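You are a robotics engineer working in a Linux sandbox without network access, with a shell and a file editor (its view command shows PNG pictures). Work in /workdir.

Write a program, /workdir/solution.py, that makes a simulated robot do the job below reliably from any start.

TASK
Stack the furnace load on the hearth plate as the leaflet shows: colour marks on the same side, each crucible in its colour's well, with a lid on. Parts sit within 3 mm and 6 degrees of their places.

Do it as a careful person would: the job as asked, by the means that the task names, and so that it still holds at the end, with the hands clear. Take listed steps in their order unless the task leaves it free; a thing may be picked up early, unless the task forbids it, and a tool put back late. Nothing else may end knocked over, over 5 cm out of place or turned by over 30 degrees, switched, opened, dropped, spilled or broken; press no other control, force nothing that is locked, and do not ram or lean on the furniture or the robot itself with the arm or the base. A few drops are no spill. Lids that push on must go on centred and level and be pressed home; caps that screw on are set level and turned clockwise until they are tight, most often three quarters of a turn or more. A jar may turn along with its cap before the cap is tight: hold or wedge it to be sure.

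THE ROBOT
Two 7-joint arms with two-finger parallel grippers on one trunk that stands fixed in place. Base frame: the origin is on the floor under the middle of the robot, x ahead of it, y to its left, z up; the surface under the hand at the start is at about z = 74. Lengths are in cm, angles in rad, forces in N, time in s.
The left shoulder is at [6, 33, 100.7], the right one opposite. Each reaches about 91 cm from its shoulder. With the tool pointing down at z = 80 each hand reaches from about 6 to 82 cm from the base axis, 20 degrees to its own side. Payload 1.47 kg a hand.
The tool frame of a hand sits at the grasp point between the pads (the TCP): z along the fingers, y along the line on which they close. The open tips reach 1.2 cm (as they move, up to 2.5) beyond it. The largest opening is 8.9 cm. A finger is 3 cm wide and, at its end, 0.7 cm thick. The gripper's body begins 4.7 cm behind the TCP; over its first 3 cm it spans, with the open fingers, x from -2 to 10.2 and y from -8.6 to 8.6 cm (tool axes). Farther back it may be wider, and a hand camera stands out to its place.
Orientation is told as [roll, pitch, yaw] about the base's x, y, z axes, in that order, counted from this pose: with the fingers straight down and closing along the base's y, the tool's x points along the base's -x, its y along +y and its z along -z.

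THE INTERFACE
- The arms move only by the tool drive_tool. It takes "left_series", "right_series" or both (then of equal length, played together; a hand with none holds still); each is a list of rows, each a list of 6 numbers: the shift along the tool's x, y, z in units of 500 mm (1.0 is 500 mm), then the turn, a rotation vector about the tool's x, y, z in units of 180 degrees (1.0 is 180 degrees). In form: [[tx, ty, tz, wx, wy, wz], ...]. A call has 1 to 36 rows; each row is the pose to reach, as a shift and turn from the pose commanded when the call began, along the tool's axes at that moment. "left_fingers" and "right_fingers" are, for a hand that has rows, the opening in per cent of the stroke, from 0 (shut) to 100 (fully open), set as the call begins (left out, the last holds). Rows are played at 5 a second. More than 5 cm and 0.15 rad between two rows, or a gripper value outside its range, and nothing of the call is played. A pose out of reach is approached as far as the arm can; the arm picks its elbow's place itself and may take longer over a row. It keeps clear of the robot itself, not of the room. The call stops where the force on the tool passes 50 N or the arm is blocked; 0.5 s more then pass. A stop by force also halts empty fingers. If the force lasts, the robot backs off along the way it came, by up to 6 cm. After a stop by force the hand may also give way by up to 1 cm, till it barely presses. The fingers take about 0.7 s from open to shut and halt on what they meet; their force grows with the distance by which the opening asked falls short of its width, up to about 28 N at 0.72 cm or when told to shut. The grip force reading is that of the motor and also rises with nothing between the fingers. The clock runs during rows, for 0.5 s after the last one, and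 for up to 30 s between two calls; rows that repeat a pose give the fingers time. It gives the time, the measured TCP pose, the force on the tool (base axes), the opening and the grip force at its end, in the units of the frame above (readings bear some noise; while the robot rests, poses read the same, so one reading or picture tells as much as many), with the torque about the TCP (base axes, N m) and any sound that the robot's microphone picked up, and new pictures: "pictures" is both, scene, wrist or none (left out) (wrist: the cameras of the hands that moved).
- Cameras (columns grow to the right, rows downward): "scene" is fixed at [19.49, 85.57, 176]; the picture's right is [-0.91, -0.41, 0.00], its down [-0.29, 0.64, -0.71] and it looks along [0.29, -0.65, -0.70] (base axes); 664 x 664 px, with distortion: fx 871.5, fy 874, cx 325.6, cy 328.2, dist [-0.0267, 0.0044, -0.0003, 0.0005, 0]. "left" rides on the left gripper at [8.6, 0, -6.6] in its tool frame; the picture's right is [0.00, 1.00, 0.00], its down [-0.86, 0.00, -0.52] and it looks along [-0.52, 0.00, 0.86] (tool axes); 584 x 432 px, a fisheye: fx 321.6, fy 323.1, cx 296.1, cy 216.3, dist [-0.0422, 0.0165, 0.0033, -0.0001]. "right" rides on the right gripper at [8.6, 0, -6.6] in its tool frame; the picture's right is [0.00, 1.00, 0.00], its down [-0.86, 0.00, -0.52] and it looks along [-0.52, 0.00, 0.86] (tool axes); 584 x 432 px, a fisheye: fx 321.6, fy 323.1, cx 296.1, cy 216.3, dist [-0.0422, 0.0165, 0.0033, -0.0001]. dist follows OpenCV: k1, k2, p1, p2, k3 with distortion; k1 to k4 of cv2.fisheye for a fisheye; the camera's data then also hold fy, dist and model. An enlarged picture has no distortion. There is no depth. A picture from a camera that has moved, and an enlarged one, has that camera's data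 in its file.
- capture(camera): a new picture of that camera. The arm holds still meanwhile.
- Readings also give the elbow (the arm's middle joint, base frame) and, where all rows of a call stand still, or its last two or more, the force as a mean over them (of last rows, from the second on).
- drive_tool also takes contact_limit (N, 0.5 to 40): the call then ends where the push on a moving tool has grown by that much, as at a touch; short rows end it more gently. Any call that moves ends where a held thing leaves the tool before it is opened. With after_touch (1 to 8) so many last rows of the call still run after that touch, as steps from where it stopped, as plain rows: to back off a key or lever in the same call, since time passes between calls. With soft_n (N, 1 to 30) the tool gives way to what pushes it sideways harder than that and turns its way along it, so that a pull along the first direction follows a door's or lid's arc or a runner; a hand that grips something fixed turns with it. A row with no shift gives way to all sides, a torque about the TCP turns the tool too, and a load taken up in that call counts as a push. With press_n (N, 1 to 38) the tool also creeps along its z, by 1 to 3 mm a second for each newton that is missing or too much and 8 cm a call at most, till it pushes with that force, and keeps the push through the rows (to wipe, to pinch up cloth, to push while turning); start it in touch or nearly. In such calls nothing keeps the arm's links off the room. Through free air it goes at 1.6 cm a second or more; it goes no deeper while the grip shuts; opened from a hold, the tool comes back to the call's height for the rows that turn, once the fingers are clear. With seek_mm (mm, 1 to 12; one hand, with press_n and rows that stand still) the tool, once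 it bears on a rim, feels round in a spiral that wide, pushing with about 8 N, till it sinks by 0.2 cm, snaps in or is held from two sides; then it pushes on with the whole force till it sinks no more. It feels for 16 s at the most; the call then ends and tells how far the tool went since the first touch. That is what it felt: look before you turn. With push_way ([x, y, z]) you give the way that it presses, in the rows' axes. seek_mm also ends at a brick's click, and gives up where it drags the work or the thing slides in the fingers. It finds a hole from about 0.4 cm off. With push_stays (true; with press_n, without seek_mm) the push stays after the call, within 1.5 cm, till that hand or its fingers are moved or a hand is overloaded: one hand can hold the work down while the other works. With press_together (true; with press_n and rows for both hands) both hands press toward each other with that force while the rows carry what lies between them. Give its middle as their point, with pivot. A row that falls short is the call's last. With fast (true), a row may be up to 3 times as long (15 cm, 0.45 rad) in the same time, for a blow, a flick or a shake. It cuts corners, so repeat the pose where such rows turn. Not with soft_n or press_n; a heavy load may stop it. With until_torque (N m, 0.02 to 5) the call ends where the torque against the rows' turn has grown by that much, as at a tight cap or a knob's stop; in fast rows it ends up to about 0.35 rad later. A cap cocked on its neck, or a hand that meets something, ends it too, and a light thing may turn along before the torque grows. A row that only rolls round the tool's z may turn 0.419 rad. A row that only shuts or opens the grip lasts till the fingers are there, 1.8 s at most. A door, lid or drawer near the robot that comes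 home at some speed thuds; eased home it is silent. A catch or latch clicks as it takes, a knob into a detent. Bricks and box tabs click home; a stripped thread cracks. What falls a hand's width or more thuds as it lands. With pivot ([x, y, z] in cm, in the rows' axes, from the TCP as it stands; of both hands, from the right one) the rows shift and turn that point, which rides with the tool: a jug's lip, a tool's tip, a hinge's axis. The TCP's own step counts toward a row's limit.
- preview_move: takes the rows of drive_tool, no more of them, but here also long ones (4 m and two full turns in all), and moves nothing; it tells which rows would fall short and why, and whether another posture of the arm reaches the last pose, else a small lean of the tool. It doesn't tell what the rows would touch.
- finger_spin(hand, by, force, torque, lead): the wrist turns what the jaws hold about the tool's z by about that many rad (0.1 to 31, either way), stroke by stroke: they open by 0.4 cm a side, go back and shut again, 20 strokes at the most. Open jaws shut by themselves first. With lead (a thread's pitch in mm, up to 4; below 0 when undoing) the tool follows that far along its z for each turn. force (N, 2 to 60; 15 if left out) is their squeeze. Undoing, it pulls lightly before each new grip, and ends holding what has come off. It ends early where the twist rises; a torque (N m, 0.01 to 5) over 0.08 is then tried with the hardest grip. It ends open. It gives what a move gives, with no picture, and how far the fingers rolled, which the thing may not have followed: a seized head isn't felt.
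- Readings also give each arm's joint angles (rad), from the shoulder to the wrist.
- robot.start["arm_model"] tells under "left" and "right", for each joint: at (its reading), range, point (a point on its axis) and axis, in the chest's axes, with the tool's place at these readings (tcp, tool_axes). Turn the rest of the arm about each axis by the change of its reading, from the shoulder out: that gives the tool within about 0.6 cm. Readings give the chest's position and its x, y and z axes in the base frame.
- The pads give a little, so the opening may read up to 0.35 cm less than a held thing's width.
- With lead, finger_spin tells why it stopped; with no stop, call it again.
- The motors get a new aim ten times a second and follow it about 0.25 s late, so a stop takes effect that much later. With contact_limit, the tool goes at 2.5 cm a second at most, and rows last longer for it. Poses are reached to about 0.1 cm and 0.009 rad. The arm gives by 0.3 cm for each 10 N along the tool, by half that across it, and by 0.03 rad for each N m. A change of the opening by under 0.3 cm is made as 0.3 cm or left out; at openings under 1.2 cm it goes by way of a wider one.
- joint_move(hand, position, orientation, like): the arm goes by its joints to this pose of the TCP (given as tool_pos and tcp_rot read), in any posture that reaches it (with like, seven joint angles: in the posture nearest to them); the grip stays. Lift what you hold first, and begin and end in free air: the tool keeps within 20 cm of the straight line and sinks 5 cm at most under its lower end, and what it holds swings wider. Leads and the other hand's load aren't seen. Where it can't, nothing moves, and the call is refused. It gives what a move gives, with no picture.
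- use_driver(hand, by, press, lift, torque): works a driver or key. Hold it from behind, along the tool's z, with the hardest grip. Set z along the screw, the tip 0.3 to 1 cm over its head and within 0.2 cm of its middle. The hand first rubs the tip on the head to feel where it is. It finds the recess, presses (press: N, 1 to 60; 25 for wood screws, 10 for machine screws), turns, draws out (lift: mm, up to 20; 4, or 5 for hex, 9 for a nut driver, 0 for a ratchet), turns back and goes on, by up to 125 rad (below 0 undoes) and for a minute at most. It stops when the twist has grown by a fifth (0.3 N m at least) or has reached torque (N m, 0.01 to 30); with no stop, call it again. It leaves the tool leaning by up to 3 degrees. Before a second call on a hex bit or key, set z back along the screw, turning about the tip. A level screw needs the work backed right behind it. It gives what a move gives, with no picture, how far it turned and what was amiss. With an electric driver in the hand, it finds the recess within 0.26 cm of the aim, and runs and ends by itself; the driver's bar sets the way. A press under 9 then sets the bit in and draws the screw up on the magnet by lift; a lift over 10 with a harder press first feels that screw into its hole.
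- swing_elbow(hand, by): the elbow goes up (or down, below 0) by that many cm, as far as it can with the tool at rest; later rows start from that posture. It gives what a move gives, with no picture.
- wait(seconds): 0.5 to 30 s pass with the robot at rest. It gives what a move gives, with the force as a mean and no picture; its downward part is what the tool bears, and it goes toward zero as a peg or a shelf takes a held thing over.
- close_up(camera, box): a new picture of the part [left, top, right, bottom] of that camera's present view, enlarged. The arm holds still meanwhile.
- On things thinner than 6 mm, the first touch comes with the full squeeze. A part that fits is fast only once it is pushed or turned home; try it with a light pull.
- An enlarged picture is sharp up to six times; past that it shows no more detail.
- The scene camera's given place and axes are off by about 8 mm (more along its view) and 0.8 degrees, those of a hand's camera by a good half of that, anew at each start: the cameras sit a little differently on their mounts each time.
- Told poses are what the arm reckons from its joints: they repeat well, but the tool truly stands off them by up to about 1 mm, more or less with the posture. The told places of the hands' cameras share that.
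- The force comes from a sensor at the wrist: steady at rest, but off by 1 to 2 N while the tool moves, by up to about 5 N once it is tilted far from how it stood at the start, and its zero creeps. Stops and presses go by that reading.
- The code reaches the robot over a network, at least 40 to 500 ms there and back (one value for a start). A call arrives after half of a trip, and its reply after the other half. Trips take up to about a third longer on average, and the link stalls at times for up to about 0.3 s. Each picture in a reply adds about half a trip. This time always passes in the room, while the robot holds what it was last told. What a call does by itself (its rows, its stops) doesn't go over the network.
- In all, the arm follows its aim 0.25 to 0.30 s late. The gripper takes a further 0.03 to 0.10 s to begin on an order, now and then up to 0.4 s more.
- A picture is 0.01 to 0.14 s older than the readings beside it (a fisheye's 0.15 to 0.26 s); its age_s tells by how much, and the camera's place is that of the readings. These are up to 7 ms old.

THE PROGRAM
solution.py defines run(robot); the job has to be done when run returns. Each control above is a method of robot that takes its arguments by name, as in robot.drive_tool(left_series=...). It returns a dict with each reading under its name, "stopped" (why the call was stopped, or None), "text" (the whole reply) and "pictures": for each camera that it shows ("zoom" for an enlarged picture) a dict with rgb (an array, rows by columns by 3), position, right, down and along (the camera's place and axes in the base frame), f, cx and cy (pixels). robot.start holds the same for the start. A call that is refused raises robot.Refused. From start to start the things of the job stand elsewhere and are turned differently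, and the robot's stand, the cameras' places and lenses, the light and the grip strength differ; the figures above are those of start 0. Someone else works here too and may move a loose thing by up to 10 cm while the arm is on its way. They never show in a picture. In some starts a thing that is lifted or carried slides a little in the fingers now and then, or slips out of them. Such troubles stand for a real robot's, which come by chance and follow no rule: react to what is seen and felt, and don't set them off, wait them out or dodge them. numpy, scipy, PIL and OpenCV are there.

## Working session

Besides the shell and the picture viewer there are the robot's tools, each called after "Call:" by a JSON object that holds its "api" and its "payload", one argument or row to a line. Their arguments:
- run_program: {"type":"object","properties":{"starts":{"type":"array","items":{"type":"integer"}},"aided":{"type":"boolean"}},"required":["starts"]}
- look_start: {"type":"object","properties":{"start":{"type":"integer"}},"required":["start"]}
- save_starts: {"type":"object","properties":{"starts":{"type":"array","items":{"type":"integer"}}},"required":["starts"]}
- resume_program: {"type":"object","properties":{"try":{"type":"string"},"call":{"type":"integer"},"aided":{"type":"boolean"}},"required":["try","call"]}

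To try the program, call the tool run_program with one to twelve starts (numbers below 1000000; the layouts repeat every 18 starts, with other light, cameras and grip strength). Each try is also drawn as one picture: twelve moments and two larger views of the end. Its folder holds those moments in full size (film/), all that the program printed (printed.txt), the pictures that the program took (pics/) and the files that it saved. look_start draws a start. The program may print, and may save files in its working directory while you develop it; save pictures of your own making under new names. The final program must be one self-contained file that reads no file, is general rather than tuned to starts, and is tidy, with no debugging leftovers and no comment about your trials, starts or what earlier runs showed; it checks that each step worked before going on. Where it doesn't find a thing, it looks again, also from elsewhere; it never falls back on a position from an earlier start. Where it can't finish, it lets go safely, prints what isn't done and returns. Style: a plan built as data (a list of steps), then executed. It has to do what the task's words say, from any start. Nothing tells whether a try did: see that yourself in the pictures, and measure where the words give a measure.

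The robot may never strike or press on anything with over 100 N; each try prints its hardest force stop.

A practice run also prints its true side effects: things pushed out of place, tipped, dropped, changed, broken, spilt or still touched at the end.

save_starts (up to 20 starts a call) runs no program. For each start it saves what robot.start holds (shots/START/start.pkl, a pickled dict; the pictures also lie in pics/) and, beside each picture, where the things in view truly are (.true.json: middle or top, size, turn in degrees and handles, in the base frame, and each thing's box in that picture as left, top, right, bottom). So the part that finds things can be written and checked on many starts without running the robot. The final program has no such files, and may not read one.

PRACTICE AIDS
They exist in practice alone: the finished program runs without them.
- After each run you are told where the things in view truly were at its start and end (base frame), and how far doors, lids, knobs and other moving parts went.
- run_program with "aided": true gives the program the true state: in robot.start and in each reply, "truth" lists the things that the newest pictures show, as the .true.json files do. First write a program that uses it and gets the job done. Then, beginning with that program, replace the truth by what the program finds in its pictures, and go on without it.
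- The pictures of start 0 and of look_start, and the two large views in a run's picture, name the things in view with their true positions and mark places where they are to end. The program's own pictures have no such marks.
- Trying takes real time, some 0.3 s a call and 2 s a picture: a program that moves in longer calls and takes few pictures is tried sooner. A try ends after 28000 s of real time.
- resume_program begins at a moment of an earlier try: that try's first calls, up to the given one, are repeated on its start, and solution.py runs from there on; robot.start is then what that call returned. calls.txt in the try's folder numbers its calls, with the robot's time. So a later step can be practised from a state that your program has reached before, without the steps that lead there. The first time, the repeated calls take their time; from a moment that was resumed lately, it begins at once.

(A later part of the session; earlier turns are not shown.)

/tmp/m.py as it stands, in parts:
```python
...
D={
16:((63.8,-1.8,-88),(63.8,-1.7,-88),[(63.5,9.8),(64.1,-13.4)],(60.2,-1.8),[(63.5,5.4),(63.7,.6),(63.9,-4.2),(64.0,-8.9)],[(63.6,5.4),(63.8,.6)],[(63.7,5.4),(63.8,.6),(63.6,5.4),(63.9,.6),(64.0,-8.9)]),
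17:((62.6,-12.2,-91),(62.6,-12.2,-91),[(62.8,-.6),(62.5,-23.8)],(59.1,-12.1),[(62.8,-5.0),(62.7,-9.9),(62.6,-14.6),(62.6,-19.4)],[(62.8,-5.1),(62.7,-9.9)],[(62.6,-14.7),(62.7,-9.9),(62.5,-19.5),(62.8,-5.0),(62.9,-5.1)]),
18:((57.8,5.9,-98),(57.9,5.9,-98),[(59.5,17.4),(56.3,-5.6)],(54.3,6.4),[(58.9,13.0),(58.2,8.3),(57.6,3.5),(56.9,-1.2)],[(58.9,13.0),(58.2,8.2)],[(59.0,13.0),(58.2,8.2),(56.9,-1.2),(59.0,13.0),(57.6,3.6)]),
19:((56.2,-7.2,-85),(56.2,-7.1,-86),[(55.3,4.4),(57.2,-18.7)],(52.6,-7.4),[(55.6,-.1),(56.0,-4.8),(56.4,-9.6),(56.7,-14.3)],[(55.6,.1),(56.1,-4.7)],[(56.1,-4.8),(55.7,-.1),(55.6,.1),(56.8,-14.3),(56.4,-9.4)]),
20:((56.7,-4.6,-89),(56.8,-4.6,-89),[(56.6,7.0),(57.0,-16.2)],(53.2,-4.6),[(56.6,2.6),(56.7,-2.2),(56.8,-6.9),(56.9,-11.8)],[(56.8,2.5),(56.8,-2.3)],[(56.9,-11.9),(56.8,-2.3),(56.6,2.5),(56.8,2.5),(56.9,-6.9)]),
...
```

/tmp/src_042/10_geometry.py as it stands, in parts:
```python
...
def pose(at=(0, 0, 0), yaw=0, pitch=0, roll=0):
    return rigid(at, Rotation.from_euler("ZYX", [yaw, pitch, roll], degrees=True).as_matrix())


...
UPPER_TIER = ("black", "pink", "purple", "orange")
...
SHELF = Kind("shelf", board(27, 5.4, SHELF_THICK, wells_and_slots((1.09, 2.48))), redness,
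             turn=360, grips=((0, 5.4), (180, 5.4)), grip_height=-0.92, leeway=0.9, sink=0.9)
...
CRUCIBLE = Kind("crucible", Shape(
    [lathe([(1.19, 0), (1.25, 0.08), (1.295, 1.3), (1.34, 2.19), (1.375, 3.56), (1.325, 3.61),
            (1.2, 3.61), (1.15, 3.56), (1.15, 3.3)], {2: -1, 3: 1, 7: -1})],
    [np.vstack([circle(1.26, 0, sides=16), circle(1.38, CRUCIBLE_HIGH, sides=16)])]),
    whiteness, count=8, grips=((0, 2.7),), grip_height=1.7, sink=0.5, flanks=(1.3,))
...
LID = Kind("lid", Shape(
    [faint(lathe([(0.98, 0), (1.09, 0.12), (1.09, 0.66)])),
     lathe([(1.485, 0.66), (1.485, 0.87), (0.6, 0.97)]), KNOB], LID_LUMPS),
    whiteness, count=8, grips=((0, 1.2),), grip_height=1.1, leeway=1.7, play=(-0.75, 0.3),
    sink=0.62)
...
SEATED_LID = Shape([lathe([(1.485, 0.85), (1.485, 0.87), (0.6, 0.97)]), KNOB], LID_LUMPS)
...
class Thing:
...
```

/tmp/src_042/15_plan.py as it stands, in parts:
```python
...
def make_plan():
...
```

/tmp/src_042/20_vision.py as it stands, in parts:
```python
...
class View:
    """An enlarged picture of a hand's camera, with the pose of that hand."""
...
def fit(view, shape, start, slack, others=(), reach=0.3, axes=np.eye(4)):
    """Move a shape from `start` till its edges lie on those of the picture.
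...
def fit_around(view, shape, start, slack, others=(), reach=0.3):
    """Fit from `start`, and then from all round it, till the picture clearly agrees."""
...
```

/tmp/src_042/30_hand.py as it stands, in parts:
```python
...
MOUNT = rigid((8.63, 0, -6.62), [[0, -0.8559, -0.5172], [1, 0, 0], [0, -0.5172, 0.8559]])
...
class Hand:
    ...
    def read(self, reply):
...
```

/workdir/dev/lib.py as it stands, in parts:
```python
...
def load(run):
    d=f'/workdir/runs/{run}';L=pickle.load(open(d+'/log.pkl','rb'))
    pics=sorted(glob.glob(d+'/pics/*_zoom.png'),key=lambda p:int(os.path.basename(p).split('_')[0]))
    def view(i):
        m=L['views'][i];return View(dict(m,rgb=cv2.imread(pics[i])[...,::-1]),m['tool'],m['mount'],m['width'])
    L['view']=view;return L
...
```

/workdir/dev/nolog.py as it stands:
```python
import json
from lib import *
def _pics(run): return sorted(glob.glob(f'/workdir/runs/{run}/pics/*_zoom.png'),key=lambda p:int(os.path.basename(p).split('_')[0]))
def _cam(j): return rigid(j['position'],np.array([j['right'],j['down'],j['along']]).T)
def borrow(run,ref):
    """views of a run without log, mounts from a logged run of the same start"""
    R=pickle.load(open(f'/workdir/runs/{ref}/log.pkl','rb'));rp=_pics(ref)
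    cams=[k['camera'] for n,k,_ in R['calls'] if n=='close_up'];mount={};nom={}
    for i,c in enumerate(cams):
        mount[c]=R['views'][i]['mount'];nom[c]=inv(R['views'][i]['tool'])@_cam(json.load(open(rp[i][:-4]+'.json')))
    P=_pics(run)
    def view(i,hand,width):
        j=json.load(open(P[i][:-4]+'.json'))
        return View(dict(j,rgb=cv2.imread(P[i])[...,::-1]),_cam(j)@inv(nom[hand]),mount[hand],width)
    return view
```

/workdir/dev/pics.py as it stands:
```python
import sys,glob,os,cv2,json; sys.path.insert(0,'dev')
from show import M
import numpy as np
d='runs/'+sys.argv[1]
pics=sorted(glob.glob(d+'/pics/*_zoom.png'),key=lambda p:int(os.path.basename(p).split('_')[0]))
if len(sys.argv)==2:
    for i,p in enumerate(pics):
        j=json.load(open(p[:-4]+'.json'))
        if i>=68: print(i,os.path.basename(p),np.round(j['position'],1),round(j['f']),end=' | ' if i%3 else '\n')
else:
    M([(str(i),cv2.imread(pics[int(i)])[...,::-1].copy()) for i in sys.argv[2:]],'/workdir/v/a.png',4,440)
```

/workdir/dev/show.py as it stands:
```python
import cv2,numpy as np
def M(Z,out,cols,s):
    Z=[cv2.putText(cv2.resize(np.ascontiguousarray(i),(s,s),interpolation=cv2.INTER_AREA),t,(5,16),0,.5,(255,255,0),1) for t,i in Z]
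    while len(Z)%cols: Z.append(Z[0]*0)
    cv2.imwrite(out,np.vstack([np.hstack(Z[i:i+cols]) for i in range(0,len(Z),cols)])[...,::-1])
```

```bash
cd /workdir; cat > dev/t91.py <<'EOF'
import sys; sys.path.insert(0,'dev')
from nolog import *
from nolog import _pics,_cam
src=open('/tmp/m.py').read().split('W=[')[0];exec(src)
places={s.name:s.arguments[0] for s in make_plan() if s.action=='put'}
for s,(p,*_) in D.items():
    P=_pics(f'042_start5000{s}');j=json.load(open(P[-1][:-4]+'.json'))
    v=View(dict(j,rgb=cv2.imread(P[-1])[...,::-1]),_cam(j)@inv(MOUNT),MOUNT,8.9)
    pl=pose((p[0],p[1],76.1),p[2]);sh=pl@places['shelf'].seat
    rid=[Thing(CRUCIBLE,sh@places[f'{c} crucible'].seat) for c in UPPER_TIER]
    lids=[Thing(LID,r.pose@places['lid of the black crucible'].seat) for r in rid]
    F=fit_around(v,SHELF.shape,sh,(1,1,1,1,1,3),rid+lids,0.5)
    for k in range(2):
        rid=[Thing(CRUCIBLE,F.pose@places[f'{c} crucible'].seat) for c in UPPER_TIER]
        lids=[Thing(LID,r.pose@places['lid of the black crucible'].seat) for r in rid]
        F=fit(v,SHELF.shape,F.pose,(1,1,1,1,1,3),rid+lids,0.3)
    out=[]
    for l in lids:
        g=fit_around(v,SEATED_LID,l.pose,(1,1,.01,.01,.01,.01),[],0.25);m=(inv(l.pose)@g.pose)[:2,3]
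        out.append('%.2f(s%.2f)'%(norm(m),g.support))
    print(s,'shelf s%.2f'%F.support,'lids off their wells:',*out)
EOF
python dev/t91.py; n=$(ls runs/042_start500027/pics/*_zoom.png | wc -l); python dev/pics.py 042_start500027 $((n-5)) $((n-4)) $((n-3)) $((n-2))
```

```text
16 shelf s0.95 lids off their wells: 0.22(s1.00) 0.27(s1.00) 0.19(s0.97) 0.16(s0.99)
17 shelf s0.90 lids off their wells: 0.20(s1.00) 0.13(s1.00) 0.14(s1.00) 0.07(s1.00)
18 shelf s0.86 lids off their wells: 0.21(s1.00) 0.20(s1.00) 0.11(s1.00) 0.07(s1.00)
19 shelf s0.95 lids off their wells: 0.04(s1.00) 0.22(s1.00) 0.08(s1.00) 0.14(s1.00)
20 shelf s0.86 lids off their wells: 0.26(s1.00) 0.21(s1.00) 0.13(s1.00) 0.14(s1.00)
21 shelf s0.88 lids off their wells: 0.14(s1.00) 0.06(s1.00) 0.17(s0.98) 0.07(s1.00)
22 shelf s0.93 lids off their wells: 0.12(s1.00) 0.15(s1.00) 0.14(s0.96) 0.15(s1.00)
23 shelf s0.88 lids off their wells: 0.20(s1.00) 0.21(s1.00) 0.15(s1.00) 0.11(s1.00)
24 shelf s0.84 lids off their wells: 0.20(s1.00) 0.16(s1.00) 0.18(s0.97) 0.10(s0.93)
25 shelf s0.95 lids off their wells: 0.12(s1.00) 0.14(s0.97) 0.13(s1.00) 0.17(s1.00)
26 shelf s0.91 lids off their wells: 0.19(s1.00) 0.16(s1.00) 0.20(s1.00) 0.16(s1.00)
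27 shelf s0.94 lids off their wells: 0.04(s1.00) 0.11(s1.00) 0.20(s1.00) 0.14(s1.00)
```

View /workdir/v/a.png

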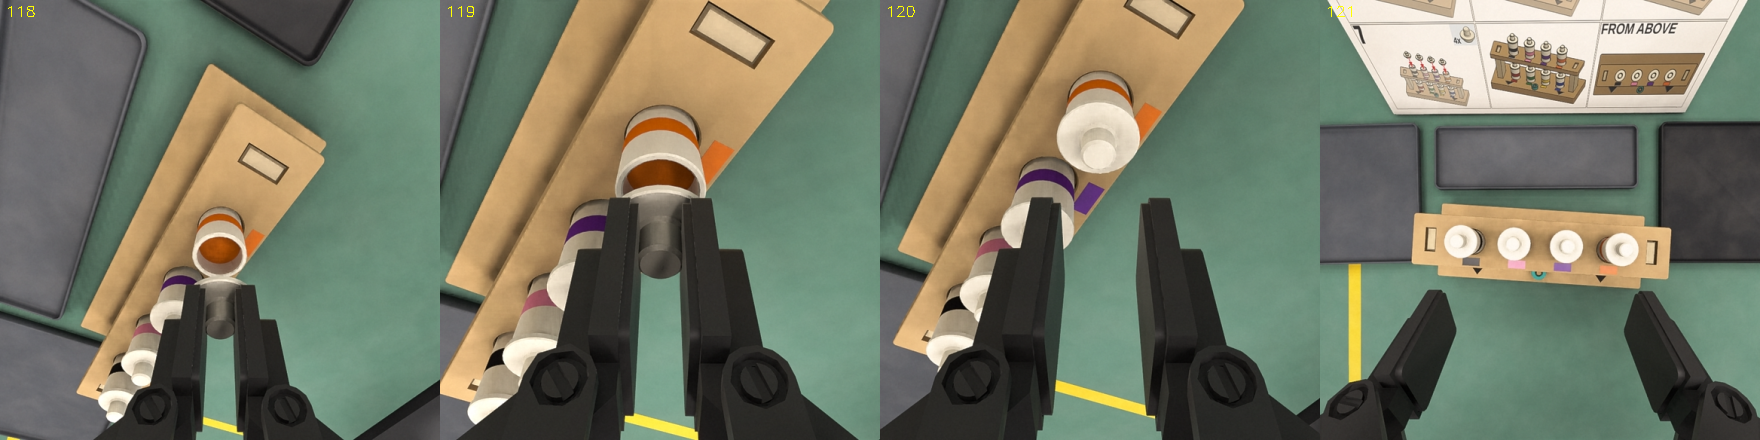

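```bash
cd /workdir; md5sum solution.py runs/042_start500027/solution.py /tmp/final_042.py; grep -nE 'open\(|pickle|truth|imwrite|development' solution.py; grep -n 'print(' solution.py; wc -l solution.py
```

```text
6d090aa792773456e61530057cfbd7db  solution.py
6d090aa792773456e61530057cfbd7db  runs/042_start500027/solution.py
6d090aa792773456e61530057cfbd7db  /tmp/final_042.py
1217:                print(f"{step.name}: {trouble}")
1574:        print(f"Giving up ({error}). Not done: {', '.join(undone)}")
1575 solution.py
```

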